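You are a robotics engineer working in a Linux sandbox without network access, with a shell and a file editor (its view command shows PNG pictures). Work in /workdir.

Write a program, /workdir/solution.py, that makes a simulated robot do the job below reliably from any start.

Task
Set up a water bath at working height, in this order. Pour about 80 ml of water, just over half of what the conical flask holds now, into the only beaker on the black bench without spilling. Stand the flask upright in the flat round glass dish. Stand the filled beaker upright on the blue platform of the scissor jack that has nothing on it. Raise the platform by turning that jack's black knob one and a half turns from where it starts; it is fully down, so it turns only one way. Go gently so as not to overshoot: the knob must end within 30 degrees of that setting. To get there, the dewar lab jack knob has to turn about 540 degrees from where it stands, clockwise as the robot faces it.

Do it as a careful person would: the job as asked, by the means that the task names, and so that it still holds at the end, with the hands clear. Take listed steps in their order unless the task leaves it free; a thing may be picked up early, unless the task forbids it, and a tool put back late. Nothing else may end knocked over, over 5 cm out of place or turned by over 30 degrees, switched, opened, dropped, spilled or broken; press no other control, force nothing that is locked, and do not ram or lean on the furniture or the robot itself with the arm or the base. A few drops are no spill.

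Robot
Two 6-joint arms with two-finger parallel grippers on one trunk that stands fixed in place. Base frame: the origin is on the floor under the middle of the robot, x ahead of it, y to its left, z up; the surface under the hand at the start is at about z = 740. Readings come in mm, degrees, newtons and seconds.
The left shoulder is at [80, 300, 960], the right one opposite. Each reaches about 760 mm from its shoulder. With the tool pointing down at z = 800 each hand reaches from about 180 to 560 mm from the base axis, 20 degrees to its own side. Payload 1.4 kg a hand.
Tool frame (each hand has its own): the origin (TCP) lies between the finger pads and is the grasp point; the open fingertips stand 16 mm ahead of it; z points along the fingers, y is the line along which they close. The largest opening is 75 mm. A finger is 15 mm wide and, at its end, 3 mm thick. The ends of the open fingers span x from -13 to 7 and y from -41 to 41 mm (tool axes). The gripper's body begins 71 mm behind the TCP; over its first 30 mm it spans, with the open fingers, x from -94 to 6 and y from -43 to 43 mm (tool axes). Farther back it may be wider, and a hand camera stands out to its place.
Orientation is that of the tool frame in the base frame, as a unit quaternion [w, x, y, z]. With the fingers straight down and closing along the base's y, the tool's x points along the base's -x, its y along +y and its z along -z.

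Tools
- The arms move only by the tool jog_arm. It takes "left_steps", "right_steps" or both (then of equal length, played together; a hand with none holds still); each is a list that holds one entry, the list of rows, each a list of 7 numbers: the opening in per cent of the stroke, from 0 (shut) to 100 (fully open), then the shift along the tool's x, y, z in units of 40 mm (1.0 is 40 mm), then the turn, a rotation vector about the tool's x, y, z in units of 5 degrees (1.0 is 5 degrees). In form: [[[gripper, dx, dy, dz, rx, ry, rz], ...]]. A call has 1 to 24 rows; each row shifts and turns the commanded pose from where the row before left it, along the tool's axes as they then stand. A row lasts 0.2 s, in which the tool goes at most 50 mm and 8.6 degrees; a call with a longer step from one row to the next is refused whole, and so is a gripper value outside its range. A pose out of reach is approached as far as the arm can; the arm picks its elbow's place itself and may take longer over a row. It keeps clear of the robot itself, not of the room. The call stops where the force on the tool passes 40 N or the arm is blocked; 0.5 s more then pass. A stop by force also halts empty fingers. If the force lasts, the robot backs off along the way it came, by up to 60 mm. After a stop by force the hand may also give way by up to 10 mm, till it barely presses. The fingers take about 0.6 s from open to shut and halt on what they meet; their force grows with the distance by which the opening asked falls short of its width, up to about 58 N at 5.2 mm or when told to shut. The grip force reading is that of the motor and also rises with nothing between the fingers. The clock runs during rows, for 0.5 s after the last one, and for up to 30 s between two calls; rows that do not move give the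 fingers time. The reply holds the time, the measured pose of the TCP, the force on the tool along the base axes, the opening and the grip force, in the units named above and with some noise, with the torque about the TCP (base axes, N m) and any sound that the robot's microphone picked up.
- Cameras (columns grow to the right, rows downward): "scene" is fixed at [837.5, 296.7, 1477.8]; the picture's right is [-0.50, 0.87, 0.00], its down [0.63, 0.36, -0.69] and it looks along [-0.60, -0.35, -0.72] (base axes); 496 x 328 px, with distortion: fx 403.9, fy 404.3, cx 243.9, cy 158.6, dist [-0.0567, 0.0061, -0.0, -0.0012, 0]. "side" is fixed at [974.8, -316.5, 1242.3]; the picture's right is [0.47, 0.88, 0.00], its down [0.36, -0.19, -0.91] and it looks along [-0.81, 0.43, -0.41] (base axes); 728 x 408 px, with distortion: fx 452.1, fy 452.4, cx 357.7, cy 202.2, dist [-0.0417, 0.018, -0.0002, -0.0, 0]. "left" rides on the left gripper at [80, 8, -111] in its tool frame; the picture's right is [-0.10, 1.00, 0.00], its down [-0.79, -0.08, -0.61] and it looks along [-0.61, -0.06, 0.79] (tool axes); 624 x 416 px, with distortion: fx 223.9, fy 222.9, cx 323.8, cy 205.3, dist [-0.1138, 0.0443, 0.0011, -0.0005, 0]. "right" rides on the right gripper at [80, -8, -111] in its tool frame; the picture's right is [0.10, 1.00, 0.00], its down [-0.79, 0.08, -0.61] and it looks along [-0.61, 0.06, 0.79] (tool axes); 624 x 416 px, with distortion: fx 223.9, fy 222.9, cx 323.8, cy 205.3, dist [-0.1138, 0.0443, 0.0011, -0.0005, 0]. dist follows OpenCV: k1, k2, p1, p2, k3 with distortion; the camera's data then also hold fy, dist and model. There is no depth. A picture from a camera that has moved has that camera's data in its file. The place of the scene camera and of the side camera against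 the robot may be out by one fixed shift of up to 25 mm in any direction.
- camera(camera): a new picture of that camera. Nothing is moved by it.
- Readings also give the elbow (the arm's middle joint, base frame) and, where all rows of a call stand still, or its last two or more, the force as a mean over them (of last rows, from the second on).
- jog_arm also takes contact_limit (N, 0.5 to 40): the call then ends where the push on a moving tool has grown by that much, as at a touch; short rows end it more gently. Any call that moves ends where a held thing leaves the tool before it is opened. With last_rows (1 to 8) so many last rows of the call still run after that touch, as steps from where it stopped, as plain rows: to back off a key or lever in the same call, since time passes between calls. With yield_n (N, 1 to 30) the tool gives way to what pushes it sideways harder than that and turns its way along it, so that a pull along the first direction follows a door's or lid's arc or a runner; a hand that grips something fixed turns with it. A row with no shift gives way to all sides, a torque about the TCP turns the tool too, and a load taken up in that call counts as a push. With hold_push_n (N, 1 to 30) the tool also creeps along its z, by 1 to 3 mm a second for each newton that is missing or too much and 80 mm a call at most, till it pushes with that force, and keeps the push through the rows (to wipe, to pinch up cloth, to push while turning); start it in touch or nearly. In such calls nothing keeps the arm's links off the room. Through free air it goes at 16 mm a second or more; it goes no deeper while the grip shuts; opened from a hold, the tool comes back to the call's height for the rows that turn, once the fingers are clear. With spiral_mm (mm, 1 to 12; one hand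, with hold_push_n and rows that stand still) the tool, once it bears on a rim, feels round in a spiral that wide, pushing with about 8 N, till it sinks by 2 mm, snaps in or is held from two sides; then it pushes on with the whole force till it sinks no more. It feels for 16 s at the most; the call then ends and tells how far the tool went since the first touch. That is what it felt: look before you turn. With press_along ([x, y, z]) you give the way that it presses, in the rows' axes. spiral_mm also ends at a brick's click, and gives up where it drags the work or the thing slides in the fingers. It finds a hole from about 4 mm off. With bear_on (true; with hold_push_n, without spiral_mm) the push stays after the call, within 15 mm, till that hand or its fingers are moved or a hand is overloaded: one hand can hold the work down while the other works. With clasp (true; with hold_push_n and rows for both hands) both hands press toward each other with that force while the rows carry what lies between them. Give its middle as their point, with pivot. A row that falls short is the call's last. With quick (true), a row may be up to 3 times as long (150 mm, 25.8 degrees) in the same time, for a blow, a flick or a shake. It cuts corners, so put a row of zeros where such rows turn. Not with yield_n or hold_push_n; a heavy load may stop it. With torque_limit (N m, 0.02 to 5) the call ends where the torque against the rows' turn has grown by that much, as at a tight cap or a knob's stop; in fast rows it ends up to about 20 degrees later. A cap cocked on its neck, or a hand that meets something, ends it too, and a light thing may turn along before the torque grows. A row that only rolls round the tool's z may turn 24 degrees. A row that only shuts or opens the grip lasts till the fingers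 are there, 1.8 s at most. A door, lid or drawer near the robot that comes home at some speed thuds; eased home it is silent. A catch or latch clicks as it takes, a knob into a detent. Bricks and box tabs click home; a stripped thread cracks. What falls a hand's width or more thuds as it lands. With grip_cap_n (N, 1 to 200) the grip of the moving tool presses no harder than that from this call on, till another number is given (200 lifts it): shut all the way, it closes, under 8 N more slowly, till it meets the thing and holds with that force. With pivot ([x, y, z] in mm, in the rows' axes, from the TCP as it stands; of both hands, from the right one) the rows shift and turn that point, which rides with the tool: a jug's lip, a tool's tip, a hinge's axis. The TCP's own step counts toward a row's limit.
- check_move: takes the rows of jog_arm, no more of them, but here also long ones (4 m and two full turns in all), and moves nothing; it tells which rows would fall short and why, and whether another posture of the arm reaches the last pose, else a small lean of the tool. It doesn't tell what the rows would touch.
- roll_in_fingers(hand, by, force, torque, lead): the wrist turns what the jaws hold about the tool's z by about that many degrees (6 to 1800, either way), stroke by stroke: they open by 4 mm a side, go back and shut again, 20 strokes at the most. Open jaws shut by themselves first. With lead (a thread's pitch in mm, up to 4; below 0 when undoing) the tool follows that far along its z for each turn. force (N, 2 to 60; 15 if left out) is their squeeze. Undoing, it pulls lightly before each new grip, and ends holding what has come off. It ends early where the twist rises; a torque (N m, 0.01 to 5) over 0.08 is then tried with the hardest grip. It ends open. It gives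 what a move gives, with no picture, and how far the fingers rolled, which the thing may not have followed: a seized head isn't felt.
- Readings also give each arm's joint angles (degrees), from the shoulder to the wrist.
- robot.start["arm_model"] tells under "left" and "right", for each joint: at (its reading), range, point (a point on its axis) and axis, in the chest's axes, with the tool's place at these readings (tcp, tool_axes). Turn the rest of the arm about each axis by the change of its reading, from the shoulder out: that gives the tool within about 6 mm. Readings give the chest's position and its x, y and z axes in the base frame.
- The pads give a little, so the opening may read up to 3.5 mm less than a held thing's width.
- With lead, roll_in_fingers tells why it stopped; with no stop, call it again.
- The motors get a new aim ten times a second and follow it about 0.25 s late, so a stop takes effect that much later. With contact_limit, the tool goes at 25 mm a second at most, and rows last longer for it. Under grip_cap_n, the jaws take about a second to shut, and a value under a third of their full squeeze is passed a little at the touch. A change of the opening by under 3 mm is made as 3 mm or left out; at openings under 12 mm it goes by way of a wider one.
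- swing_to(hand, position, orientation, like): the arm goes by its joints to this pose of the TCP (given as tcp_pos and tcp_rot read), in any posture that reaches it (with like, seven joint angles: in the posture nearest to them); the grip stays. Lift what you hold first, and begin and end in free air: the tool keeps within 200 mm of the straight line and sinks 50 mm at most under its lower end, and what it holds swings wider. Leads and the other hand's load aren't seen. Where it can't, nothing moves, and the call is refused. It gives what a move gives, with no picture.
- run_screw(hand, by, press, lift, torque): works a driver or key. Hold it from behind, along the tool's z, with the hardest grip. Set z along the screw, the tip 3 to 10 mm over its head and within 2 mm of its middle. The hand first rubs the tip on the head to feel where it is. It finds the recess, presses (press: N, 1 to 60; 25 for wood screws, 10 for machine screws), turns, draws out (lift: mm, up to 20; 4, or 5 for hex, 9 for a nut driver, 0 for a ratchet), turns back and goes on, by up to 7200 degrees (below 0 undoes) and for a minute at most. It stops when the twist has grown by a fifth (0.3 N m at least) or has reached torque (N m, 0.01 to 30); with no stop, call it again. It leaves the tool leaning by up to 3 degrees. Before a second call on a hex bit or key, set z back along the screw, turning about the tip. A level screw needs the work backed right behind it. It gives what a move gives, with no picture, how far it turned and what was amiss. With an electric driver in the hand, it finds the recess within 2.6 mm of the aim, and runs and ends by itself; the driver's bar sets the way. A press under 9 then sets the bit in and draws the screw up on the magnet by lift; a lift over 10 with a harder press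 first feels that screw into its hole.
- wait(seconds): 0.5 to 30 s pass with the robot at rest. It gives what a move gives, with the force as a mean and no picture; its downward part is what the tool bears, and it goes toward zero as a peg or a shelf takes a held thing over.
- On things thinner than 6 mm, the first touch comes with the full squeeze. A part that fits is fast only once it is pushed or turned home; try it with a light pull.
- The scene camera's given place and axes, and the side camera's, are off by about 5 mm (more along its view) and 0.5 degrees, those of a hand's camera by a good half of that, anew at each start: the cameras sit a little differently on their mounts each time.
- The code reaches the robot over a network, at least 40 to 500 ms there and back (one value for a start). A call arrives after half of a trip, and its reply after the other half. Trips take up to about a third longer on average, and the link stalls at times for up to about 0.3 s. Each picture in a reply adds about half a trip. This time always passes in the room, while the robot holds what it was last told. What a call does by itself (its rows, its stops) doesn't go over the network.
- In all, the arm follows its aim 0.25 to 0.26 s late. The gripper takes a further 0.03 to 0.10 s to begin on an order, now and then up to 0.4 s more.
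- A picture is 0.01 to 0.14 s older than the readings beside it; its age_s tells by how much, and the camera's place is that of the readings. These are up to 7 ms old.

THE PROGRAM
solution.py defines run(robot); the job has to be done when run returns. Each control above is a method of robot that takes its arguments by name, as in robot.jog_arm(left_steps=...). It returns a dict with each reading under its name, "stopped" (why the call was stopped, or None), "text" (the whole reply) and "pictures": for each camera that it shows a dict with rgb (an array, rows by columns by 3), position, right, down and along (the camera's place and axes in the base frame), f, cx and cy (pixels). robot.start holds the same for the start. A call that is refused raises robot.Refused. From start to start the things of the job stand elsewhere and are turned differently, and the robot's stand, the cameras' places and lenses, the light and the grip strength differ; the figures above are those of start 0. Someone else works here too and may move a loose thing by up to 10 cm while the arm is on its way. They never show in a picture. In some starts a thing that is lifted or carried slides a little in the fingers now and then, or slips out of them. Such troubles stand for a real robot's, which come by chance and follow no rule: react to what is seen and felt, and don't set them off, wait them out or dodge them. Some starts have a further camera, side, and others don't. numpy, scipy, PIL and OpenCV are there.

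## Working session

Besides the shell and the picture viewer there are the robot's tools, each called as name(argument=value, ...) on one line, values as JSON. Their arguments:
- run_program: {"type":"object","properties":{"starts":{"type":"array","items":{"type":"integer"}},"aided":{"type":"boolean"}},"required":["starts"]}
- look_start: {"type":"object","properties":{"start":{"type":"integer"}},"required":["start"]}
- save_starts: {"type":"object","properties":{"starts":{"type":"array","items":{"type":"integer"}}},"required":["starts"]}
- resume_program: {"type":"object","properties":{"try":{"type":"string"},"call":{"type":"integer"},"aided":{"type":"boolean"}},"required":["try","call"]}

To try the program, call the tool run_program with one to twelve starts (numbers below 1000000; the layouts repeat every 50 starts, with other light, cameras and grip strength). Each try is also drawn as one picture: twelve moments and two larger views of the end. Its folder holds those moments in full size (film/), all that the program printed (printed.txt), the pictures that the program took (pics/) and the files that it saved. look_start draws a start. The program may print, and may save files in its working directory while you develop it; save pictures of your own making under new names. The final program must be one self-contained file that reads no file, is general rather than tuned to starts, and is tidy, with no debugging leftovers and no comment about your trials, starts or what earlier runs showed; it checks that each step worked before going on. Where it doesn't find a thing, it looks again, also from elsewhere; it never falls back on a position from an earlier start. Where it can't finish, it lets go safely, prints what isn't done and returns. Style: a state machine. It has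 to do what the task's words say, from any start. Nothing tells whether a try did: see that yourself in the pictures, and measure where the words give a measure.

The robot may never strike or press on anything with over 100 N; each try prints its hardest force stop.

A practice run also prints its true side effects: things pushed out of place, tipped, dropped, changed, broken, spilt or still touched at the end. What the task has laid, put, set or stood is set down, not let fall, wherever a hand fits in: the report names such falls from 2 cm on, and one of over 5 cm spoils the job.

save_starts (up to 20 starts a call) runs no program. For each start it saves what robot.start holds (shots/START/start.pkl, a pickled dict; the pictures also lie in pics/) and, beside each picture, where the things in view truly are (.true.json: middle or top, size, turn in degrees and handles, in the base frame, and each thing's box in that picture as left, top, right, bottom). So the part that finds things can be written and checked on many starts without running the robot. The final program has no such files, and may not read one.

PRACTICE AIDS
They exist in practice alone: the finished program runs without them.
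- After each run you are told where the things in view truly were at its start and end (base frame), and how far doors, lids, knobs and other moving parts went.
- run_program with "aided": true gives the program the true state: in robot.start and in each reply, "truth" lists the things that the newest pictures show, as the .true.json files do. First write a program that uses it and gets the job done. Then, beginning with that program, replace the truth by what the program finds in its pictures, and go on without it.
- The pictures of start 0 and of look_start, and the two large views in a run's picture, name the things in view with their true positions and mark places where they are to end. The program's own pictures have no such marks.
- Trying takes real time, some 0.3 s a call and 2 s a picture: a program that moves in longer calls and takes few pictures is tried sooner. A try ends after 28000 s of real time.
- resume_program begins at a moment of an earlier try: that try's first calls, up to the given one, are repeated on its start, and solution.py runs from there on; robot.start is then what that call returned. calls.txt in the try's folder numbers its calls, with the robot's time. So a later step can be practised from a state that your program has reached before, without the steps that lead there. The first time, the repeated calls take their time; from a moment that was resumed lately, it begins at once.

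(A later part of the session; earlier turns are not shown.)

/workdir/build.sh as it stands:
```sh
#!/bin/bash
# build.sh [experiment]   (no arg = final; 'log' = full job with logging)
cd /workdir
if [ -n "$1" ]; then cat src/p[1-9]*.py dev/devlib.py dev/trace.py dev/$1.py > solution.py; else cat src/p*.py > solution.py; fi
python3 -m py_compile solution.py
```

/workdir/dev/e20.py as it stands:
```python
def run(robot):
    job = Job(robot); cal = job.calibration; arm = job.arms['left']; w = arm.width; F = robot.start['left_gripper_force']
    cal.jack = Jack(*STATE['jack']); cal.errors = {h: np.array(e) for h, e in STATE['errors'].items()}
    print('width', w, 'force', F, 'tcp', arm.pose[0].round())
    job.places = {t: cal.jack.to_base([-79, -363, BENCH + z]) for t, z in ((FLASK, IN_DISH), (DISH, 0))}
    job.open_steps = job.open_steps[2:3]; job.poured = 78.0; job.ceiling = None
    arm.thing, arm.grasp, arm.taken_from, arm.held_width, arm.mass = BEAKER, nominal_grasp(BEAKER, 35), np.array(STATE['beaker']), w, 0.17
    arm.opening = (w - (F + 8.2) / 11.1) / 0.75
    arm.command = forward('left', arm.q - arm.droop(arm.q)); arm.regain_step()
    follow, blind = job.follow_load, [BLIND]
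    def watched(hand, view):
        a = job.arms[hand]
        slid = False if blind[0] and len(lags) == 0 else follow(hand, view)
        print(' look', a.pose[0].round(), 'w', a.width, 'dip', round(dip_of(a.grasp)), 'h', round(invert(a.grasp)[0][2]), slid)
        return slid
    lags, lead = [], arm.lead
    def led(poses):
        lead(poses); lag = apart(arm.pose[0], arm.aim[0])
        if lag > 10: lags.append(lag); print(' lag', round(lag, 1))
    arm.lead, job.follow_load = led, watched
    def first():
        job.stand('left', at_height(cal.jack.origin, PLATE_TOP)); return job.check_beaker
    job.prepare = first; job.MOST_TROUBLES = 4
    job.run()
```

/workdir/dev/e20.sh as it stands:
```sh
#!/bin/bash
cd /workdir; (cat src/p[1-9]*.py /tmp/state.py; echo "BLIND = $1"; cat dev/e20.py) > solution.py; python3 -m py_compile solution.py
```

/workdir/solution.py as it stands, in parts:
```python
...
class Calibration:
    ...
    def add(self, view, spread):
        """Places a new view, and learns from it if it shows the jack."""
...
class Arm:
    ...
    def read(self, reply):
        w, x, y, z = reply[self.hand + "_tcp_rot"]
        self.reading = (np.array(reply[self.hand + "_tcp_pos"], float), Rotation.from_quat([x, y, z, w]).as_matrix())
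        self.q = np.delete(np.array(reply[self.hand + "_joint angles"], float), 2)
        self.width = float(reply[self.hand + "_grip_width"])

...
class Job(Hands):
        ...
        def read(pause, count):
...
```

```bash
cd /workdir && sed -i 's/    job.open_steps = job.open_steps\[2:3\]; job.poured = 78.0/    job.open_steps = job.open_steps[2:3]; job.poured = 78.0; job.ceiling = None/' dev/e20.py && dev/e20.sh False && grep -n "ceiling" solution.py; cat /tmp/state.py; diff <(cat dev/src_072/p*.py) <(cat src/p*.py)
```

```text
877:    def __init__(self, jack, posts=(), other_arm=None, ceiling_of_unknown=None):
878:        self.jack, self.posts, self.other_arm, self.unknown = jack, list(posts), other_arm, ceiling_of_unknown
976:        self.rough_jack, self.ceiling = None, 925.0
995:        return Room(self.jack, posts, balls, self.ceiling)
1132:        self.ceiling = 890.0
1149:                self.ceiling = None
1965:    job.open_steps = job.open_steps[2:3]; job.poured = 78.0; job.ceiling = None
STATE = {'errors': {'left': [-0.6334273739441282, 0.903523719995317, 0.4959096687093022, 2.4982406807664184, -1.5553621653767145, 1.6148874191502052, 5.64427536081759, 0.6764246810804573, 4.045121981751656, 0.32359086173320223, -0.012569113130564632, 0.11646055408042474, -4.958123469546791, -0.4606818583731103, -1.6020934779596487, 0.010616932722626125, 0.26587505217629664, -0.019469559714569273], 'right': [0.45397320000210223, -0.009825978832352663, 0.15359235561429, -0.9034108369775479, 2.1631990900468296, -1.3906798230615784, -5.647160841323541, -0.67752589882185, -0.6729633430351978, -0.08514739637799318, -0.133771145084453, 0.08352093716567804, 2.47755954254483, 0.036680824915749075, 0.04600627373951025, 0.10996184683077637, -0.2348821609087295, -0.03442279037332706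]}, 'jack': [526.7492122608402, -6.110991235776746, -0.10046553879476874], 'beaker': [501.25, 173.75, 740.0]}
802,808d801
<     def convey(self, poses):
<         """Leads the held thing along in short legs, so that a slide is felt before the thing runs into anything."""
<         for k in range(0, len(poses), 3):
<             self.lead(poses[k:k + 3])
<             if self.feel_load():
<                 raise Trouble("the %s has slid in the fingers" % self.thing.name)
< 
1200,1229d1192
<     def carry(self, hand, goal):
<         """Takes the held thing to a tool pose in free air: up as far as needed, round the shoulder, and down."""
<         arm, root = self.arms[hand], arm_root(hand)
<         start = arm.aim
< 
<         def route(height, inward):
<             ends = [(at_height(p, max(p[2], height)), R) for p, R in (start, goal)]
<             bearings, radii = zip(*((azimuth(p - root), np.hypot(*(p - root)[:2])) for p, _ in ends))
<             turning = [rot_z(-bearing) @ R for bearing, (_, R) in zip(bearings, ends)]
<             swing, twist = wrap(bearings[1] - bearings[0]), turn_of(turning[1] @ turning[0].T)
<             across = [(at_height(root + (np.interp(t, (0, 1), radii) - inward * np.sin(np.pi * t)) * heading(bearings[0] + swing * t),
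<                                  np.interp(t, (0, 1), (ends[0][0][2], ends[1][0][2]))),
<                        rot_z(bearings[0] + swing * t) @ turn(twist * t) @ turning[0]) for t in np.linspace(0, 1, 13)]
<             return [start, *across, goal]
< 
<         def poses_of(option):
<             stations = route(*option)
<             return [pose for a, b in zip(stations, stations[1:]) for pose in between(a, b, 25, 8)]
< 
<         lowest = max(start[0][2], goal[0][2])
<         options = [(lowest + up, inward) for up in (0, 30, 60, 100, 140) for inward in (0, 50, -50, 100, -100)]
<         for enough in (6.0, 0.0):
<             room = self.room(hand)
<             wanted = min(15.0, self.margin(hand, (start, goal), room, arm.width, arm.load_balls) - 1)
<             option, margin = self.best(hand, options, poses_of, room, arm.width, arm.load_balls, wanted)
<             if margin >= min(wanted, enough) and margin > -12:
<                 return arm.convey(smooth(route(*option), 14, 3))
<             self.park(OTHER[hand])
<         raise Trouble("there is no free way for the %s" % arm.thing.name)
< 
1351,1352c1314,1315
<     def follow_load(self, hand):
<         """Looks how the held thing lies in the fingers now. Returns the picture, and whether it has slid down."""
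---
>     def follow_load(self, hand, view):
>         """Tells from a picture how the held thing lies in the fingers now. Returns whether it has slid down."""
1354d1316
<         view = arm.look()
1356c1318
<             return view, True
---
>             return True
1358a1321
>         farthest, least = (48, 0.0) if arm.thing is BEAKER else (36, 0.65 * shape.threshold)
1361,1362c1324,1325
<                        for slides in (np.arange(-6, 8, 1.5), np.arange(-36, -11, 1.5)))
<         slid = lower[0] > max(kept[0] + 0.07, 0.65 * shape.threshold) and not arm.holds_by_lip
---
>                        for slides in (np.arange(-6, 8, 1.5), np.arange(-farthest, -11, 1.5)))
>         slid = lower[0] > max(kept[0] + 0.07, least) and not arm.holds_by_lip
1370c1333
<         return view, slid
---
>         return slid
1385,1386c1348,1349
<         view, slid = self.follow_load(hand)
<         if slid:
---
>         view = self.arms[hand].look()
>         if self.follow_load(hand, view):
1389a1353,1397
>     def convey(self, hand, poses):
>         """Leads the held thing along in short legs, so that a slide or a bump is noticed before it does harm.
> 
>         The flask's thick lip parts the fingers when it slides; the beaker has to be watched.
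>         """
>         arm = self.arms[hand]
>         for k in range(0, len(poses), 3):
>             arm.lead(poses[k:k + 3])
>             bumped = apart(arm.pose[0], arm.aim[0]) > 10
>             if bumped:
>                 arm.lead(poses[max(k - 3, 0):k + 2][::-1])
>             slid = self.follow_load(hand, arm.glance()) if arm.thing is BEAKER else arm.feel_load()
>             if slid or bumped:
>                 raise Trouble("the %s has %s" % (arm.thing.name, "slid in the fingers" if slid else "run into something"))
> 
>     def carry(self, hand, goal):
>         """Takes the held thing to a tool pose in free air: up as far as needed, round the shoulder, and down."""
>         arm, root = self.arms[hand], arm_root(hand)
>         start = arm.aim
> 
>         def route(height, inward):
>             ends = [(at_height(p, max(p[2], height)), R) for p, R in (start, goal)]
>             bearings, radii = zip(*((azimuth(p - root), np.hypot(*(p - root)[:2])) for p, _ in ends))
>             turning = [rot_z(-bearing) @ R for bearing, (_, R) in zip(bearings, ends)]
>             swing, twist = wrap(bearings[1] - bearings[0]), turn_of(turning[1] @ turning[0].T)
>             across = [(at_height(root + (np.interp(t, (0, 1), radii) - inward * np.sin(np.pi * t)) * heading(bearings[0] + swing * t),
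>                                  np.interp(t, (0, 1), (ends[0][0][2], ends[1][0][2]))),
>                        rot_z(bearings[0] + swing * t) @ turn(twist * t) @ turning[0]) for t in np.linspace(0, 1, 13)]
>             return [start, *across, goal]
> 
>         def poses_of(option):
>             stations = route(*option)
>             return [pose for a, b in zip(stations, stations[1:]) for pose in between(a, b, 25, 8)]
> 
>         lowest = max(start[0][2], goal[0][2])
>         options = [(lowest + up, inward) for up in (0, 30, 60, 100, 140) for inward in (0, 50, -50, 100, -100)]
>         for enough in (6.0, 0.0):
>             room = self.room(hand)
>             wanted = min(15.0, self.margin(hand, (start, goal), room, arm.width, arm.load_balls) - 1)
>             option, margin = self.best(hand, options, poses_of, room, arm.width, arm.load_balls, wanted)
>             if margin >= min(wanted, enough) and margin > -12:
>                 return self.convey(hand, smooth(route(*option), 14, 3))
>             self.park(OTHER[hand])
>         raise Trouble("there is no free way for the %s" % arm.thing.name)
> 
1418c1426
<             self.follow_load(hand)
---
>             self.follow_load(hand, arm.look())
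1454a1463,1465
>             foot = arm.load_pose[0]
>             if self.landing(foot)[2] == PLATE_TOP and foot[2] < PLATE_TOP + 15:
>                 arm.move(moved(arm.aim, (PLATE_TOP + 20 - foot[2]) * UP), 8)
```

resume_program(try="076_start233", call=508, aided=true)

```text
start 233: the program ran to its end; ended at 889 s after 92 calls; force stops 0; side effects: none; picture: runs/078_start233/film.png
truly, at the start (base frame, mm): conical flask middle [572.0, -223.0, 812.0], turned 100.0 degrees; lab beaker middle [523.0, 170.0, 787.0], turned -107.0 degrees; petri dish middle [448.0, -360.0, 747.0], turned -29.0 degrees; dewar lab jack top top [530.0, 0.0, 796.0], turned -90.0 degrees; dewar lab jack knob middle [433.0, 0.0, 768.0], turned to -0.0 degrees (shut 0.0, open 5040.0); lid middle [590.0, 360.0, 829.0], turned -90.0 degrees; silica sand jar middle [590.0, 360.0, 786.0], turned -90.0 degrees; wiping cloth middle [407.0, 478.0, 741.0], its own corners [[284.0, 604.0, 741.0], [280.0, 365.0, 741.0], [521.0, 358.0, 741.0], [526.0, 597.0, 741.0]], 100% lying open; lid middle [590.0, 440.0, 829.0], turned -90.0 degrees; soapy water tray middle [578.0, -400.0, 761.0], turned -90.0 degrees; silica gel jar middle [590.0, 440.0, 786.0], turned -90.0 degrees; front organiser lid middle [697.0, 277.0, 896.0], turned to -0.0 degrees (shut 0.0, open 100.0); lab thermometer middle [310.0, -550.0, 745.0], turned -90.0 degrees; dewar lab jack thrust collar middle [440.0, 0.0, 768.0], slid to -0.0 (shut -2.0, open 70.0); marker pen middle [380.0, -600.0, 749.0], turned -90.0 degrees; dewar lab jack lower inner arm middle [486.0, 0.0, 764.0], turned to -0.0 degrees (shut -2.0, open 62.0)
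truly, at the end (base frame, mm): conical flask middle [451.0, -363.0, 824.0], turned 86.0 degrees; lab beaker middle [532.0, -1.0, 843.0], turned -103.0 degrees; petri dish middle [451.0, -363.0, 747.0], turned -31.0 degrees; dewar lab jack top top [530.0, 0.0, 796.0], turned -90.0 degrees; dewar lab jack knob middle [433.0, 0.0, 768.0], turned to -0.0 degrees (shut 0.0, open 5040.0); lid middle [590.0, 360.0, 829.0], turned -90.0 degrees; lid middle [590.0, 440.0, 829.0], turned -90.0 degrees; front organiser lid middle [697.0, 277.0, 896.0], turned to -0.0 degrees (shut 0.0, open 100.0); silica sand jar middle [590.0, 360.0, 786.0], turned -90.0 degrees; silica gel jar middle [590.0, 440.0, 786.0], turned -90.0 degrees; wiping cloth middle [407.0, 478.0, 741.0], its own corners [[284.0, 604.0, 741.0], [280.0, 365.0, 741.0], [521.0, 358.0, 741.0], [526.0, 597.0, 741.0]], 100% lying open; soapy water tray middle [578.0, -400.0, 761.0], turned -90.0 degrees; second organiser lid middle [754.0, 277.0, 896.0], turned to -0.0 degrees (shut 0.0, open 100.0); slit foam collar middle [765.0, -386.0, 907.0]; foam pad middle [762.0, -384.0, 882.0]; ultrasonic cleaner lid middle [762.0, -396.0, 867.0], turned to -0.0 degrees (shut 0.0, open 100.0)
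truly, parts that move: dewar lab jack knob turns from 0 (shut) to 5040 (open) degrees: -0 at the start, -0 to -0 on the way, -0 at the end; front organiser lid turns from 0 (shut) to 100 (open) degrees: -0 at the start, -0 to -0 on the way, -0 at the end; dewar lab jack thrust collar slides from -2 (shut) to 70 (open) mm: -0 at the start, -0 to -0 on the way, -0 at the end; dewar lab jack lower inner arm turns from -2 (shut) to 62 (open) degrees: -0 at the start, -0 to -0 on the way, -0 at the end; dewar lab jack platform slides from 0 (shut) to 126 (open) mm: -0 at the start, -0 to -0 on the way, -0 at the end; dewar lab jack upper inner arm turns from -2 (shut) to 62 (open) degrees: -0 at the start, -0 to -0 on the way, -0 at the end; dewar lab jack upper outer arm turns from -2 (shut) to 62 (open) degrees: -0 at the start, -0 to -0 on the way, -0 at the end; dewar lab jack lower outer arm turns from -2 (shut) to 62 (open) degrees: -0 at the start, -0 to -0 on the way, -0 at the end
width 69.5 force 23.0 tcp [511. 130. 870.]
 lag 11.9
 look [511. 132. 873.] w 69.5 dip 33 h 97 True
Trouble: the beaker has slid in the fingers
 look [505. 150. 874.] w 69.5 dip 33 h 97 False
 look [501. 173. 869.] w 69.5 dip 33 h 97 False
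 look [500. 174. 862.] w 69.5 dip 33 h 97 False
 look [491. 171. 866.] w 69.5 dip 33 h 97 False
 look [503. 170. 819.] w 68.2 dip 35 h 50 False
 look [502. 170. 840.] w 68.2 dip 35 h 50 False
 look [504. 165. 875.] w 68.2 dip 35 h 50 False
 look [510. 123. 871.] w 68.2 dip 35 h 50 False
 look [515.  82. 873.] w 68.2 dip 35 h 50 False
 look [517.  39. 872.] w 68.2 dip 35 h 50 False
 look [515.  -0. 871.] w 68.2 dip 35 h 50 False
 look [512.  -9. 871.] w 68.2 dip 35 h 50 False
 look [512. -10. 871.] w 68.2 dip 35 h 50 False
```

```bash
cd /workdir && ./build.sh && cp solution.py dev/final_d.py && rm -rf dev/src_079 && cp -r src dev/src_079 && md5sum solution.py && python3 - <<'E'
import ast,re
src=open('solution.py').read()
t=ast.parse(src)
names=set()
for n in ast.walk(t):
    if isinstance(n,(ast.FunctionDef,ast.ClassDef)): names.add(n.name)
for n in t.body:
    if isinstance(n,ast.Assign):
        for x in ast.walk(n):
            if isinstance(x,ast.Name) and isinstance(x.ctx,ast.Store): names.add(x.id)
for n in sorted(names):
    if len(re.findall(r'\b'+n+r'\b',src))<2: print('unused',n)
print([l for l in src.splitlines() if 'print(' in l or 'open(' in l or 'truth' in l])
print(max(len(l) for l in src.splitlines()))
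E
python3 -m pyflakes solution.py 2>/dev/null; sed -n 1,60p solution.py; cat dev/dry.py | head -60
```

```text
bd20cad3b3973cc20edb1c13d0e2f23b  solution.py
['                print("Trouble:", trouble)', '            print("Not done:", name)', '                print("Trouble:", trouble)']
134
"""Sets up a water bath: pours 80 ml into the beaker, stands the flask in the dish and the beaker on the jack,
and raises the jack by one and a half turns of its knob.

Both arms are first calibrated against the edges of the jack's platform, and all else is found with the hand cameras.
Lengths are in mm and angles in degrees; a pose is a pair of a position and a matrix of axes, in the base frame.
"""

import copy
import itertools

import cv2
import numpy as np
from scipy import ndimage
from scipy.optimize import least_squares
from scipy.spatial.transform import Rotation

DEG = np.pi / 180
UP = np.array([0.0, 0.0, 1.0])
BENCH = 740.0


# ---------------------------------------------------------------- geometry

def unit(v):
    v = np.asarray(v, float)
    return v / np.linalg.norm(v, axis=-1, keepdims=True)


def turn(vector):
    """Rotation matrix of a rotation vector in degrees."""
    return cv2.Rodrigues(np.asarray(vector, float) * DEG)[0]


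def turn_of(matrix):
    """Rotation vector, in degrees, of a rotation matrix."""
    return Rotation.from_matrix(matrix).as_rotvec() / DEG


def rot_x(a):
    c, s = np.cos(a * DEG), np.sin(a * DEG)
    return np.array([[1, 0, 0], [0, c, -s], [0, s, c]])


def rot_y(a):
    c, s = np.cos(a * DEG), np.sin(a * DEG)
    return np.array([[c, 0, s], [0, 1, 0], [-s, 0, c]])


def rot_z(a):
    c, s = np.cos(a * DEG), np.sin(a * DEG)
    return np.array([[c, -s, 0], [s, c, 0], [0, 0, 1]])


def heading(a):
    return np.array([np.cos(a * DEG), np.sin(a * DEG), 0.0])


def azimuth(v):
    return np.arctan2(v[1], v[0]) / DEG

"""Offline dry run of the state machine: ideal arms, ideal perception."""
exec(open('/workdir/dev/load.py').read())
import traceback
class FakeRobot:
    class Refused(Exception): pass
    def __init__(s):
        s.start={}
        for h in SIDE:
            s.start.update({h+'_tcp_rot':[0,0,1,0],h+'_tcp_pos':[395,300*SIDE[h],886],h+'_joint angles':[0,26.7,0,93,60.3,90,0],h+'_grip_width':75,h+'_contact_force':[0,0,0]})
    def wait(s,seconds): W['t']+=seconds
W={}
class FakeView:
    def __init__(s,arm):
        p,R=arm.pose;s.name=arm.hand;s.p=p+R@CAMERA_PLACE[arm.hand];s.R=R@CAMERA_AXES[arm.hand]
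def audit(arm,q):
    job=W['job'];posts=[(p,r-(3 if t is BEAKER else 0),p[2]+top) for t,p in W['at'].items() if t is not arm.thing and t not in W['skip'] for r,top in t.posts]
    o=job.arms[OTHER[arm.hand]]
    b=arm_balls(arm,q,arm.width)
    room=Room(job.jack,posts);gi=10+room.gaps(b[10:]).argmin();g=room.gaps(b[10:]).min();ga=Room(job.jack,other_arm=arm_balls(o,o.q,o.width)).arm_gaps(b).min()+15
    for k,v in(('body',g),('arms',ga),('joint',joint_margin(q))):
        if v<W['min'].get(k,(99,))[0]: W['min'][k]=(round(v),sys._getframe(3).f_code.co_name+'<'+sys._getframe(4).f_code.co_name+'<'+W['state']+(' b%d %s'%(gi,job.jack.to_own(b[gi,:3]).round()) if k=='body' else ''))
def follow(s,path,**o):
    for q in path:
        if len(path)>1: audit(s,q)
        s.target=q
    s.q=s.target;s.reading=s.command=forward(s.hand,s.q);W['t']+=.2*len(path)+.9
    if s.thing is FLASK:
        t=np.arccos(min(1,s.load_pose[1][2,2]))/DEG;W['ml']=max(W['ml'],W['fill']-np.interp(t,(76,79,82,85,88,91,97),(197,166,134,103,74,47,10)))
Arm.follow_joints=follow
def send(s,c,**o):
    W['t']+=.2*len(c)+.9;s.q=s.target;s.reading=forward(s.hand,s.q);s.width=s.opening*.75
    if s.opening==0 or (s.opening<95 and s.opening>80):
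        near=[t for t,p in W['at'].items() if np.linalg.norm((p-s.pose[0])[:2])<32 and t in GRIP_WIDTH]
        s.width=GRIP_WIDTH[s.thing or near[0]] if s.thing or near else 15
Arm._send=send
def look(s,spread=0): W['t']+=1.9;W['looks']+=1;return FakeView(s)
Arm.look=Arm.glance=look
def find_jack(s): s.calibration.jack=W['jack']
Rig.find_jack=find_jack
def search(s,views,places,axes=None):
    p=W['at'][s];ok=len(places) and np.linalg.norm(places-p,axis=1).min()<6
    return (p.copy(),1.0) if ok else (p,0.)
Glass.search=search
Glass.refine=lambda s,v,p,a=None:(W['at'][s].copy(),1.)
_let=Job.let_go
def let_go(s,hand,*a):
    t=s.arms[hand].thing;W['at'][t]=a[0];W['n_'+t.name]=W.get('n_'+t.name,0)+1;return _let(s,hand,*a)
Job.let_go=let_go
exec(open('/workdir/dev/dry_extra.py').read())
def layout(s):
    T=start_truth(s);J=T['dewar lab jack top'];j=Jack(J['top'][0],J['top'][1],J['yaw']+90);return j,tru(s,j)
def dry(s,jitter=0,seed=0):
    j,P=layout(s);rng=np.random.default_rng(seed*100+s)
    W.clear();W.update(jack=j,at={GL[k]:p for k,p in P.items()},t=0,looks=0,ml=0,fill=145,min={},skip=(),state='',note=[])
    job=W['job']=Job(FakeRobot())
    if jitter:
        job.calibration.jack=j;job.places=dict(W['at']);t=list(GL.values())[rng.integers(3)]
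        c=job.free_places(t,W['at'][t],100,5);d=np.linalg.norm(c-W['at'][t],axis=1)
        room=Room(j,[(p,o.radius,800) for o,p in W['at'].items() if o is not t]);g=room.gaps(np.c_[c+6*UP,0*d],False)
        c=c[(d>50)&(d<100)&(g>t.radius+jitter)&(j.to_own(c)[:,0]>BENCH_EDGE+t.radius-20)]
```

```bash
cd /workdir && timeout 500 python3 dev/level.py 076
```

```text
start224 match 1.06 ml 83
start225 match 1.10 ml 81
start226 match 1.05 ml 78
start227 match 0.98 ml 75
start228 match 1.06 ml 83
start229 match 1.15 ml 80
start230 match 1.15 ml 77
start231 match 1.05 ml 75
start232 match 1.11 ml 80
start233 match 1.06 ml 78
start234 match 1.07 ml 82
start235 match 1.09 ml 77
```

run_program(starts=[248,249,250,251,252,253,254,255,256,257,258,259])

```text
start 248: the program ran to its end; ended at 945 s after 540 calls; force stops 0; side effects: none; picture: runs/079_start248/film.png
truly, at the start (base frame, mm): conical flask middle [546.0, -164.0, 812.0], turned -168.0 degrees; lab beaker middle [353.0, 279.0, 787.0], turned 29.0 degrees; petri dish middle [351.0, -273.0, 747.0], turned 79.0 degrees; dewar lab jack top top [530.0, 0.0, 796.0], turned -90.0 degrees; dewar lab jack knob middle [433.0, 0.0, 768.0], turned to -0.0 degrees (shut 0.0, open 5040.0); lid middle [590.0, 360.0, 829.0], turned -90.0 degrees; silica sand jar middle [590.0, 360.0, 786.0], turned -90.0 degrees; wiping cloth middle [407.0, 478.0, 741.0], its own corners [[284.0, 604.0, 741.0], [280.0, 365.0, 741.0], [521.0, 358.0, 741.0], [526.0, 597.0, 741.0]], 100% lying open; soapy water tray middle [578.0, -400.0, 761.0], turned -90.0 degrees; lid middle [590.0, 440.0, 829.0], turned -90.0 degrees; silica gel jar middle [590.0, 440.0, 786.0], turned -90.0 degrees; front organiser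 lid middle [697.0, 277.0, 896.0], turned to -0.0 degrees (shut 0.0, open 100.0); lab thermometer middle [310.0, -550.0, 745.0], turned -90.0 degrees; dewar lab jack thrust collar middle [440.0, 0.0, 768.0], slid to -0.0 (shut -2.0, open 70.0); marker pen middle [380.0, -600.0, 749.0], turned -90.0 degrees; dewar lab jack upper inner arm middle [498.0, 0.0, 779.0], turned to -0.0 degrees (shut -2.0, open 62.0)
truly, at the end (base frame, mm): conical flask middle [352.0, -270.0, 824.0], turned -179.0 degrees; lab beaker middle [527.0, -2.0, 857.0], turned 41.0 degrees; petri dish middle [353.0, -271.0, 747.0], turned 79.0 degrees; dewar lab jack top top [531.0, 0.0, 809.0], turned -90.0 degrees; dewar lab jack knob middle [435.0, -1.0, 775.0], turned to 539.6 degrees (shut 0.0, open 5040.0); lid middle [590.0, 360.0, 829.0], turned -90.0 degrees; lid middle [590.0, 440.0, 829.0], turned -90.0 degrees; front organiser lid middle [697.0, 277.0, 896.0], turned to -0.0 degrees (shut 0.0, open 100.0); silica sand jar middle [590.0, 360.0, 786.0], turned -90.0 degrees; silica gel jar middle [590.0, 440.0, 786.0], turned -90.0 degrees; wiping cloth middle [407.0, 478.0, 741.0], its own corners [[284.0, 604.0, 741.0], [280.0, 365.0, 741.0], [521.0, 358.0, 741.0], [526.0, 597.0, 741.0]], 100% lying open; soapy water tray middle [578.0, -400.0, 761.0], turned -90.0 degrees; second organiser lid middle [754.0, 277.0, 896.0], turned to -0.0 degrees (shut 0.0, open 100.0); slit foam collar middle [765.0, -386.0, 907.0]; foam pad middle [762.0, -384.0, 882.0]; lab thermometer middle [310.0, -550.0, 745.0], turned -90.0 degrees
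truly, parts that move: dewar lab jack knob turns from 0 (shut) to 5040 (open) degrees: -0 at the start, -0 to 539.6 on the way, 539.6 at the end; front organiser lid turns from 0 (shut) to 100 (open) degrees: -0 at the start, -0 to -0 on the way, -0 at the end; dewar lab jack thrust collar slides from -2 (shut) to 70 (open) mm: -0 at the start, -0 to 6.8 on the way, 6.8 at the end; dewar lab jack upper inner arm turns from -2 (shut) to 62 (open) degrees: -0 at the start, -0 to 4.8 on the way, 4.8 at the end; second organiser lid turns from 0 (shut) to 100 (open) degrees: -0 at the start, -0 to -0 on the way, -0 at the end; dewar lab jack platform slides from 0 (shut) to 126 (open) mm: -0 at the start, -0 to 13.5 on the way, 13.5 at the end; dewar lab jack lower inner arm turns from -2 (shut) to 62 (open) degrees: -0 at the start, -0 to 2.4 on the way, 2.4 at the end; dewar lab jack upper outer arm turns from -2 (shut) to 62 (open) degrees: -0 at the start, -0 to 4.8 on the way, 4.8 at the end
Trouble: the left arm was stopped: stopped in row 3 (left hand): the held thing left the tool; the commanded pose is now the measured one

start 249: the program ran to its end; ended at 905 s after 537 calls; force stops 0; side effects: none; picture: runs/079_start249/film.png
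truly, at the start (base frame, mm): conical flask middle [585.0, -138.0, 812.0], turned 108.0 degrees; lab beaker middle [447.0, 274.0, 787.0], turned -115.0 degrees; petri dish middle [394.0, -235.0, 747.0], turned 116.0 degrees; dewar lab jack top top [530.0, 50.0, 796.0], turned -90.0 degrees; dewar lab jack knob middle [433.0, 50.0, 768.0], turned to -0.0 degrees (shut 0.0, open 5040.0); lid middle [590.0, 410.0, 829.0], turned -90.0 degrees; soapy water tray middle [578.0, -350.0, 761.0], turned -90.0 degrees; silica sand jar middle [590.0, 410.0, 786.0], turned -90.0 degrees; lab thermometer middle [310.0, -500.0, 745.0], turned -90.0 degrees; wiping cloth middle [407.0, 528.0, 741.0], its own corners [[284.0, 654.0, 741.0], [280.0, 415.0, 741.0], [521.0, 408.0, 741.0], [526.0, 647.0, 741.0]], 100% lying open; lid middle [590.0, 490.0, 829.0], turned -90.0 degrees; dewar lab jack thrust collar middle [440.0, 50.0, 768.0], slid to -0.0 (shut -2.0, open 70.0); marker pen middle [380.0, -550.0, 749.0], turned -90.0 degrees; dewar lab jack lower inner arm middle [486.0, 50.0, 764.0], turned to -0.0 degrees (shut -2.0, open 62.0); silica gel jar middle [590.0, 490.0, 786.0], turned -90.0 degrees; dewar lab jack platform middle [530.0, 50.0, 793.0], slid to -0.0 (shut 0.0, open 126.0)
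truly, at the end (base frame, mm): conical flask middle [395.0, -235.0, 824.0], turned 101.0 degrees; lab beaker middle [533.0, 50.0, 857.0], turned -102.0 degrees; petri dish middle [395.0, -235.0, 747.0], turned 112.0 degrees; dewar lab jack top top [529.0, 50.0, 809.0], turned -90.0 degrees; dewar lab jack knob middle [433.0, 50.0, 775.0], turned to 539.4 degrees (shut 0.0, open 5040.0); lid middle [590.0, 410.0, 829.0], turned -90.0 degrees; lid middle [590.0, 490.0, 829.0], turned -90.0 degrees; front organiser lid middle [697.0, 327.0, 896.0], turned to -0.0 degrees (shut 0.0, open 100.0); silica sand jar middle [590.0, 410.0, 786.0], turned -90.0 degrees; soapy water tray middle [578.0, -350.0, 761.0], turned -90.0 degrees; silica gel jar middle [590.0, 490.0, 786.0], turned -90.0 degrees; wiping cloth middle [407.0, 528.0, 741.0], its own corners [[284.0, 654.0, 741.0], [280.0, 415.0, 741.0], [521.0, 408.0, 741.0], [526.0, 647.0, 741.0]], 100% lying open; second organiser lid middle [754.0, 327.0, 896.0], turned to -0.0 degrees (shut 0.0, open 100.0); lab thermometer middle [310.0, -500.0, 745.0], turned -90.0 degrees; slit foam collar middle [765.0, -336.0, 907.0]; marker pen middle [380.0, -550.0, 749.0], turned -90.0 degrees
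truly, parts that move: dewar lab jack knob turns from 0 (shut) to 5040 (open) degrees: -0 at the start, -0 to 539.4 on the way, 539.4 at the end; dewar lab jack thrust collar slides from -2 (shut) to 70 (open) mm: -0 at the start, -0 to 6.8 on the way, 6.8 at the end; dewar lab jack lower inner arm turns from -2 (shut) to 62 (open) degrees: -0 at the start, -0 to 2.4 on the way, 2.4 at the end; dewar lab jack platform slides from 0 (shut) to 126 (open) mm: -0 at the start, -0 to 13.5 on the way, 13.5 at the end; front organiser lid turns from 0 (shut) to 100 (open) degrees: -0 at the start, -0 to -0 on the way, -0 at the end; dewar lab jack upper outer arm turns from -2 (shut) to 62 (open) degrees: -0 at the start, -0 to 4.8 on the way, 4.8 at the end; dewar lab jack lower outer arm turns from -2 (shut) to 62 (open) degrees: -0 at the start, -0 to 4.8 on the way, 4.8 at the end; second organiser lid turns from 0 (shut) to 100 (open) degrees: -0 at the start, -0 to -0 on the way, -0 at the end

start 250: the program ran to its end; ended at 936 s after 519 calls; force stops 0; side effects: none; picture: runs/079_start250/film.png
truly, at the start (base frame, mm): conical flask middle [536.0, -155.0, 812.0], turned -92.0 degrees; lab beaker middle [490.0, 248.0, 787.0], turned -87.0 degrees; petri dish middle [384.0, -174.0, 747.0], turned -127.0 degrees; dewar lab jack top top [480.0, 0.0, 796.0], turned -90.0 degrees; dewar lab jack knob middle [383.0, 0.0, 768.0], turned to -0.0 degrees (shut 0.0, open 5040.0); lid middle [540.0, 360.0, 829.0], turned -90.0 degrees; silica sand jar middle [540.0, 360.0, 786.0], turned -90.0 degrees; soapy water tray middle [528.0, -400.0, 761.0], turned -90.0 degrees; lid middle [540.0, 440.0, 829.0], turned -90.0 degrees; silica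 gel jar middle [540.0, 440.0, 786.0], turned -90.0 degrees; wiping cloth middle [357.0, 478.0, 741.0], its own corners [[234.0, 604.0, 741.0], [230.0, 365.0, 741.0], [471.0, 358.0, 741.0], [476.0, 597.0, 741.0]], 100% lying open; front organiser lid middle [647.0, 277.0, 896.0], turned to -0.0 degrees (shut 0.0, open 100.0); second organiser lid middle [704.0, 277.0, 896.0], turned to -0.0 degrees (shut 0.0, open 100.0); ultrasonic cleaner start key middle [704.0, -293.0, 815.0], slid to -0.0 (shut 0.0, open 2.0); lab thermometer middle [260.0, -550.0, 745.0], turned -90.0 degrees; dewar lab jack thrust collar middle [390.0, 0.0, 768.0], slid to -0.0 (shut -2.0, open 70.0)
truly, at the end (base frame, mm): conical flask middle [387.0, -174.0, 824.0], turned -86.0 degrees; lab beaker middle [481.0, -1.0, 857.0], turned -113.0 degrees; petri dish middle [388.0, -174.0, 747.0], turned -129.0 degrees; dewar lab jack top top [481.0, 0.0, 809.0], turned -90.0 degrees; dewar lab jack knob middle [385.0, 0.0, 775.0], turned to 540.1 degrees (shut 0.0, open 5040.0); lid middle [540.0, 360.0, 829.0], turned -90.0 degrees; lid middle [540.0, 440.0, 829.0], turned -90.0 degrees; front organiser lid middle [647.0, 277.0, 896.0], turned to -0.0 degrees (shut 0.0, open 100.0); silica sand jar middle [540.0, 360.0, 786.0], turned -90.0 degrees; silica gel jar middle [540.0, 440.0, 786.0], turned -90.0 degrees; slit foam collar middle [715.0, -386.0, 907.0]; soapy water tray middle [528.0, -400.0, 761.0], turned -90.0 degrees; second organiser lid middle [704.0, 277.0, 896.0], turned to -0.0 degrees (shut 0.0, open 100.0); foam pad middle [712.0, -384.0, 882.0]; ultrasonic cleaner lid middle [712.0, -396.0, 867.0], turned to -0.0 degrees (shut 0.0, open 100.0); wiping cloth middle [357.0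, 478.0, 741.0], its own corners [[234.0, 604.0, 741.0], [230.0, 365.0, 741.0], [471.0, 358.0, 741.0], [476.0, 597.0, 741.0]], 100% lying open
truly, parts that move: dewar lab jack knob turns from 0 (shut) to 5040 (open) degrees: -0 at the start, -0 to 540.1 on the way, 540.1 at the end; front organiser lid turns from 0 (shut) to 100 (open) degrees: -0 at the start, -0 to -0 on the way, -0 at the end; second organiser lid turns from 0 (shut) to 100 (open) degrees: -0 at the start, -0 to -0 on the way, -0 at the end; ultrasonic cleaner start key slides from 0 (shut) to 2 (open) mm: -0 at the start, -0 to -0 on the way, -0 at the end; dewar lab jack thrust collar slides from -2 (shut) to 70 (open) mm: -0 at the start, -0 to 6.8 on the way, 6.8 at the end; dewar lab jack platform slides from 0 (shut) to 126 (open) mm: -0 at the start, -0 to 13.5 on the way, 13.5 at the end; dewar lab jack lower inner arm turns from -2 (shut) to 62 (open) degrees: -0 at the start, -0 to 2.4 on the way, 2.4 at the end; dewar lab jack upper outer arm turns from -2 (shut) to 62 (open) degrees: -0 at the start, -0 to 4.9 on the way, 4.9 at the end

start 251: the program ran to its end; ended at 711 s after 462 calls; force stops 0; side effects: none; picture: runs/079_start251/film.png
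truly, at the start (base frame, mm): conical flask middle [534.0, -299.0, 812.0], turned 147.0 degrees; lab beaker middle [366.0, 138.0, 787.0], turned -170.0 degrees; petri dish middle [375.0, -276.0, 747.0], turned 138.0 degrees; dewar lab jack top top [530.0, -50.0, 796.0], turned -90.0 degrees; dewar lab jack knob middle [433.0, -50.0, 768.0], turned to -0.0 degrees (shut 0.0, open 5040.0); wiping cloth middle [407.0, 428.0, 741.0], its own corners [[284.0, 554.0, 741.0], [280.0, 315.0, 741.0], [521.0, 308.0, 741.0], [526.0, 547.0, 741.0]], 100% lying open; lid middle [590.0, 310.0, 829.0], turned -90.0 degrees; lid middle [590.0, 390.0, 829.0], turned -90.0 degrees; silica sand jar middle [590.0, 310.0, 786.0], turned -90.0 degrees; silica gel jar middle [590.0, 390.0, 786.0], turned -90.0 degrees; soapy water tray middle [578.0, -450.0, 761.0], turned -90.0 degrees; dewar lab jack thrust collar middle [440.0, -50.0, 768.0], slid to -0.0 (shut -2.0, open 70.0); dewar lab jack upper inner arm middle [498.0, -50.0, 779.0], turned to -0.0 degrees (shut -2.0, open 62.0); dewar lab jack lower inner arm middle [486.0, -50.0, 764.0], turned to -0.0 degrees (shut -2.0, open 62.0); dewar lab jack platform middle [530.0, -50.0, 793.0], slid to -0.0 (shut 0.0, open 126.0); front organiser lid middle [697.0, 227.0, 896.0], turned to -0.0 degrees (shut 0.0, open 100.0)
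truly, at the end (base frame, mm): conical flask middle [373.0, -277.0, 824.0], turned 148.0 degrees; lab beaker middle [533.0, -55.0, 857.0], turned -139.0 degrees; petri dish middle [373.0, -277.0, 747.0], turned 134.0 degrees; dewar lab jack top top [529.0, -50.0, 809.0], turned -90.0 degrees; dewar lab jack knob middle [433.0, -50.0, 775.0], turned to 538.3 degrees (shut 0.0, open 5040.0); lid middle [590.0, 390.0, 829.0], turned -90.0 degrees; lid middle [590.0, 310.0, 829.0], turned -90.0 degrees; wiping cloth middle [407.0, 428.0, 741.0], its own corners [[284.0, 554.0, 741.0], [280.0, 315.0, 741.0], [521.0, 308.0, 741.0], [526.0, 547.0, 741.0]], 100% lying open; silica gel jar middle [590.0, 390.0, 786.0], turned -90.0 degrees; silica sand jar middle [590.0, 310.0, 786.0], turned -90.0 degrees; front organiser lid middle [697.0, 227.0, 896.0], turned to -0.0 degrees (shut 0.0, open 100.0); soapy water tray middle [578.0, -450.0, 761.0], turned -90.0 degrees; slit foam collar middle [765.0, -436.0, 907.0]; foam pad middle [762.0, -434.0, 882.0]; second organiser lid middle [754.0, 227.0, 896.0], turned to -0.0 degrees (shut 0.0, open 100.0); ultrasonic cleaner lid middle [762.0, -446.0, 867.0], turned to -0.0 degrees (shut 0.0, open 100.0)
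truly, parts that move: dewar lab jack knob turns from 0 (shut) to 5040 (open) degrees: -0 at the start, -0 to 538.3 on the way, 538.3 at the end; dewar lab jack thrust collar slides from -2 (shut) to 70 (open) mm: -0 at the start, -0 to 6.8 on the way, 6.8 at the end; dewar lab jack upper inner arm turns from -2 (shut) to 62 (open) degrees: -0 at the start, -0 to 4.8 on the way, 4.8 at the end; dewar lab jack lower inner arm turns from -2 (shut) to 62 (open) degrees: -0 at the start, -0 to 2.4 on the way, 2.4 at the end; dewar lab jack platform slides from 0 (shut) to 126 (open) mm: -0 at the start, -0 to 13.5 on the way, 13.5 at the end; front organiser lid turns from 0 (shut) to 100 (open) degrees: -0 at the start, -0 to -0 on the way, -0 at the end; dewar lab jack upper outer arm turns from -2 (shut) to 62 (open) degrees: -0 at the start, -0 to 4.8 on the way, 4.8 at the end; dewar lab jack lower outer arm turns from -2 (shut) to 62 (open) degrees: -0 at the start, -0 to 4.8 on the way, 4.8 at the end

start 252: the program ran to its end; ended at 723 s after 472 calls; force stops 0; side effects: none; picture: runs/079_start252/film.png
truly, at the start (base frame, mm): conical flask middle [608.0, -241.0, 812.0], turned 26.0 degrees; lab beaker middle [411.0, 176.0, 787.0], turned 62.0 degrees; petri dish middle [446.0, -226.0, 747.0], turned -30.0 degrees; dewar lab jack top top [580.0, 0.0, 796.0], turned -90.0 degrees; dewar lab jack knob middle [483.0, 0.0, 768.0], turned to -0.0 degrees (shut 0.0, open 5040.0); wiping cloth middle [457.0, 478.0, 741.0], its own corners [[334.0, 604.0, 741.0], [330.0, 365.0, 741.0], [571.0, 358.0, 741.0], [576.0, 597.0, 741.0]], 100% lying open; lid middle [640.0, 360.0, 829.0], turned -90.0 degrees; silica sand jar middle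 [640.0, 360.0, 786.0], turned -90.0 degrees; soapy water tray middle [628.0, -400.0, 761.0], turned -90.0 degrees; lid middle [640.0, 440.0, 829.0], turned -90.0 degrees; lab thermometer middle [360.0, -550.0, 745.0], turned -90.0 degrees; silica gel jar middle [640.0, 440.0, 786.0], turned -90.0 degrees; marker pen middle [430.0, -600.0, 749.0], turned -90.0 degrees; dewar lab jack thrust collar middle [490.0, 0.0, 768.0], slid to -0.0 (shut -2.0, open 70.0); front organiser lid middle [747.0, 277.0, 896.0], turned to -0.0 degrees (shut 0.0, open 100.0); dewar lab jack lower inner arm middle [536.0, 0.0, 764.0], turned to -0.0 degrees (shut -2.0, open 62.0)
truly, at the end (base frame, mm): conical flask middle [448.0, -226.0, 824.0], turned 29.0 degrees; lab beaker middle [579.0, -5.0, 857.0], turned 71.0 degrees; petri dish middle [448.0, -226.0, 747.0], turned -31.0 degrees; dewar lab jack top top [578.0, 0.0, 809.0], turned -90.0 degrees; dewar lab jack knob middle [482.0, 0.0, 775.0], turned to 539.2 degrees (shut 0.0, open 5040.0); lid middle [640.0, 360.0, 829.0], turned -90.0 degrees; lid middle [640.0, 440.0, 829.0], turned -90.0 degrees; silica sand jar middle [640.0, 360.0, 786.0], turned -90.0 degrees; soapy water tray middle [628.0, -400.0, 761.0], turned -90.0 degrees; front organiser lid middle [747.0, 277.0, 896.0], turned to -0.0 degrees (shut 0.0, open 100.0); silica gel jar middle [640.0, 440.0, 786.0], turned -90.0 degrees; lab thermometer middle [360.0, -550.0, 745.0], turned -90.0 degrees; marker pen middle [430.0, -600.0, 749.0], turned -90.0 degrees; slit foam collar middle [815.0, -386.0, 907.0]; second organiser lid middle [804.0, 277.0, 896.0], turned to -0.0 degrees (shut 0.0, open 100.0); foam pad middle [812.0, -384.0, 882.0]
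truly, parts that move: dewar lab jack knob turns from 0 (shut) to 5040 (open) degrees: -0 at the start, -0 to 539.2 on the way, 539.2 at the end; dewar lab jack thrust collar slides from -2 (shut) to 70 (open) mm: -0 at the start, -0 to 6.8 on the way, 6.8 at the end; front organiser lid turns from 0 (shut) to 100 (open) degrees: -0 at the start, -0 to -0 on the way, -0 at the end; dewar lab jack lower inner arm turns from -2 (shut) to 62 (open) degrees: -0 at the start, -0 to 2.4 on the way, 2.4 at the end; dewar lab jack upper inner arm turns from -2 (shut) to 62 (open) degrees: -0 at the start, -0 to 4.8 on the way, 4.8 at the end; dewar lab jack platform slides from 0 (shut) to 126 (open) mm: -0 at the start, -0 to 13.5 on the way, 13.5 at the end; dewar lab jack upper outer arm turns from -2 (shut) to 62 (open) degrees: -0 at the start, -0 to 4.8 on the way, 4.8 at the end; dewar lab jack lower outer arm turns from -2 (shut) to 62 (open) degrees: -0 at the start, -0 to 4.8 on the way, 4.8 at the end

start 253: the program ran to its end; ended at 682 s after 454 calls; force stops 0; side effects: none; picture: runs/079_start253/film.png
truly, at the start (base frame, mm): conical flask middle [581.0, -252.0, 812.0], turned -100.0 degrees; lab beaker middle [531.0, 162.0, 787.0], turned -86.0 degrees; petri dish middle [421.0, -203.0, 747.0], turned -118.0 degrees; dewar lab jack top top [530.0, 0.0, 796.0], turned -90.0 degrees; dewar lab jack knob middle [433.0, 0.0, 768.0], turned to -0.0 degrees (shut 0.0, open 5040.0); lid middle [590.0, 360.0, 829.0], turned -90.0 degrees; silica sand jar middle [590.0, 360.0, 786.0], turned -90.0 degrees; wiping cloth middle [407.0, 478.0, 741.0], its own corners [[284.0, 604.0, 741.0], [280.0, 365.0, 741.0], [521.0, 358.0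, 741.0], [526.0, 597.0, 741.0]], 100% lying open; lid middle [590.0, 440.0, 829.0], turned -90.0 degrees; soapy water tray middle [578.0, -400.0, 761.0], turned -90.0 degrees; silica gel jar middle [590.0, 440.0, 786.0], turned -90.0 degrees; front organiser lid middle [697.0, 277.0, 896.0], turned to -0.0 degrees (shut 0.0, open 100.0); lab thermometer middle [310.0, -550.0, 745.0], turned -90.0 degrees; centring ring middle [694.0, 225.0, 832.0], turned 30.0 degrees; dewar lab jack thrust collar middle [440.0, 0.0, 768.0], slid to -0.0 (shut -2.0, open 70.0); marker pen middle [380.0, -600.0, 749.0], turned -90.0 degrees
truly, at the end (base frame, mm): conical flask middle [422.0, -204.0, 824.0], turned -91.0 degrees; lab beaker middle [528.0, -2.0, 857.0], turned -63.0 degrees; petri dish middle [422.0, -204.0, 747.0], turned -123.0 degrees; dewar lab jack top top [528.0, 0.0, 809.0], turned -90.0 degrees; dewar lab jack knob middle [432.0, 0.0, 775.0], turned to 539.8 degrees (shut 0.0, open 5040.0); lid middle [590.0, 360.0, 829.0], turned -90.0 degrees; lid middle [590.0, 440.0, 829.0], turned -90.0 degrees; front organiser lid middle [697.0, 277.0, 896.0], turned to -0.0 degrees (shut 0.0, open 100.0); silica sand jar middle [590.0, 360.0, 786.0], turned -90.0 degrees; silica gel jar middle [590.0, 440.0, 786.0], turned -90.0 degrees; soapy water tray middle [578.0, -400.0, 761.0], turned -90.0 degrees; wiping cloth middle [407.0, 478.0, 741.0], its own corners [[284.0, 604.0, 741.0], [280.0, 365.0, 741.0], [521.0, 358.0, 741.0], [526.0, 597.0, 741.0]], 100% lying open; slit foam collar middle [765.0, -386.0, 907.0]; second organiser lid middle [754.0, 277.0, 896.0], turned to -0.0 degrees (shut 0.0, open 100.0); centring ring middle [694.0, 225.0, 832.0], turned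 30.0 degrees; foam pad middle [762.0, -384.0, 882.0]
truly, parts that move: dewar lab jack knob turns from 0 (shut) to 5040 (open) degrees: -0 at the start, -0 to 539.8 on the way, 539.8 at the end; front organiser lid turns from 0 (shut) to 100 (open) degrees: -0 at the start, -0 to -0 on the way, -0 at the end; dewar lab jack thrust collar slides from -2 (shut) to 70 (open) mm: -0 at the start, -0 to 6.8 on the way, 6.8 at the end; second organiser lid turns from 0 (shut) to 100 (open) degrees: -0 at the start, -0 to -0 on the way, -0 at the end; dewar lab jack platform slides from 0 (shut) to 126 (open) mm: -0 at the start, -0 to 13.5 on the way, 13.5 at the end; dewar lab jack lower inner arm turns from -2 (shut) to 62 (open) degrees: -0 at the start, -0 to 2.4 on the way, 2.4 at the end; dewar lab jack upper outer arm turns from -2 (shut) to 62 (open) degrees: -0 at the start, -0 to 4.8 on the way, 4.8 at the end; dewar lab jack lower outer arm turns from -2 (shut) to 62 (open) degrees: -0 at the start, -0 to 4.8 on the way, 4.8 at the end

start 254: the program ran to its end; ended at 1073 s after 510 calls; force stops 0; side effects: none; picture: runs/079_start254/film.png
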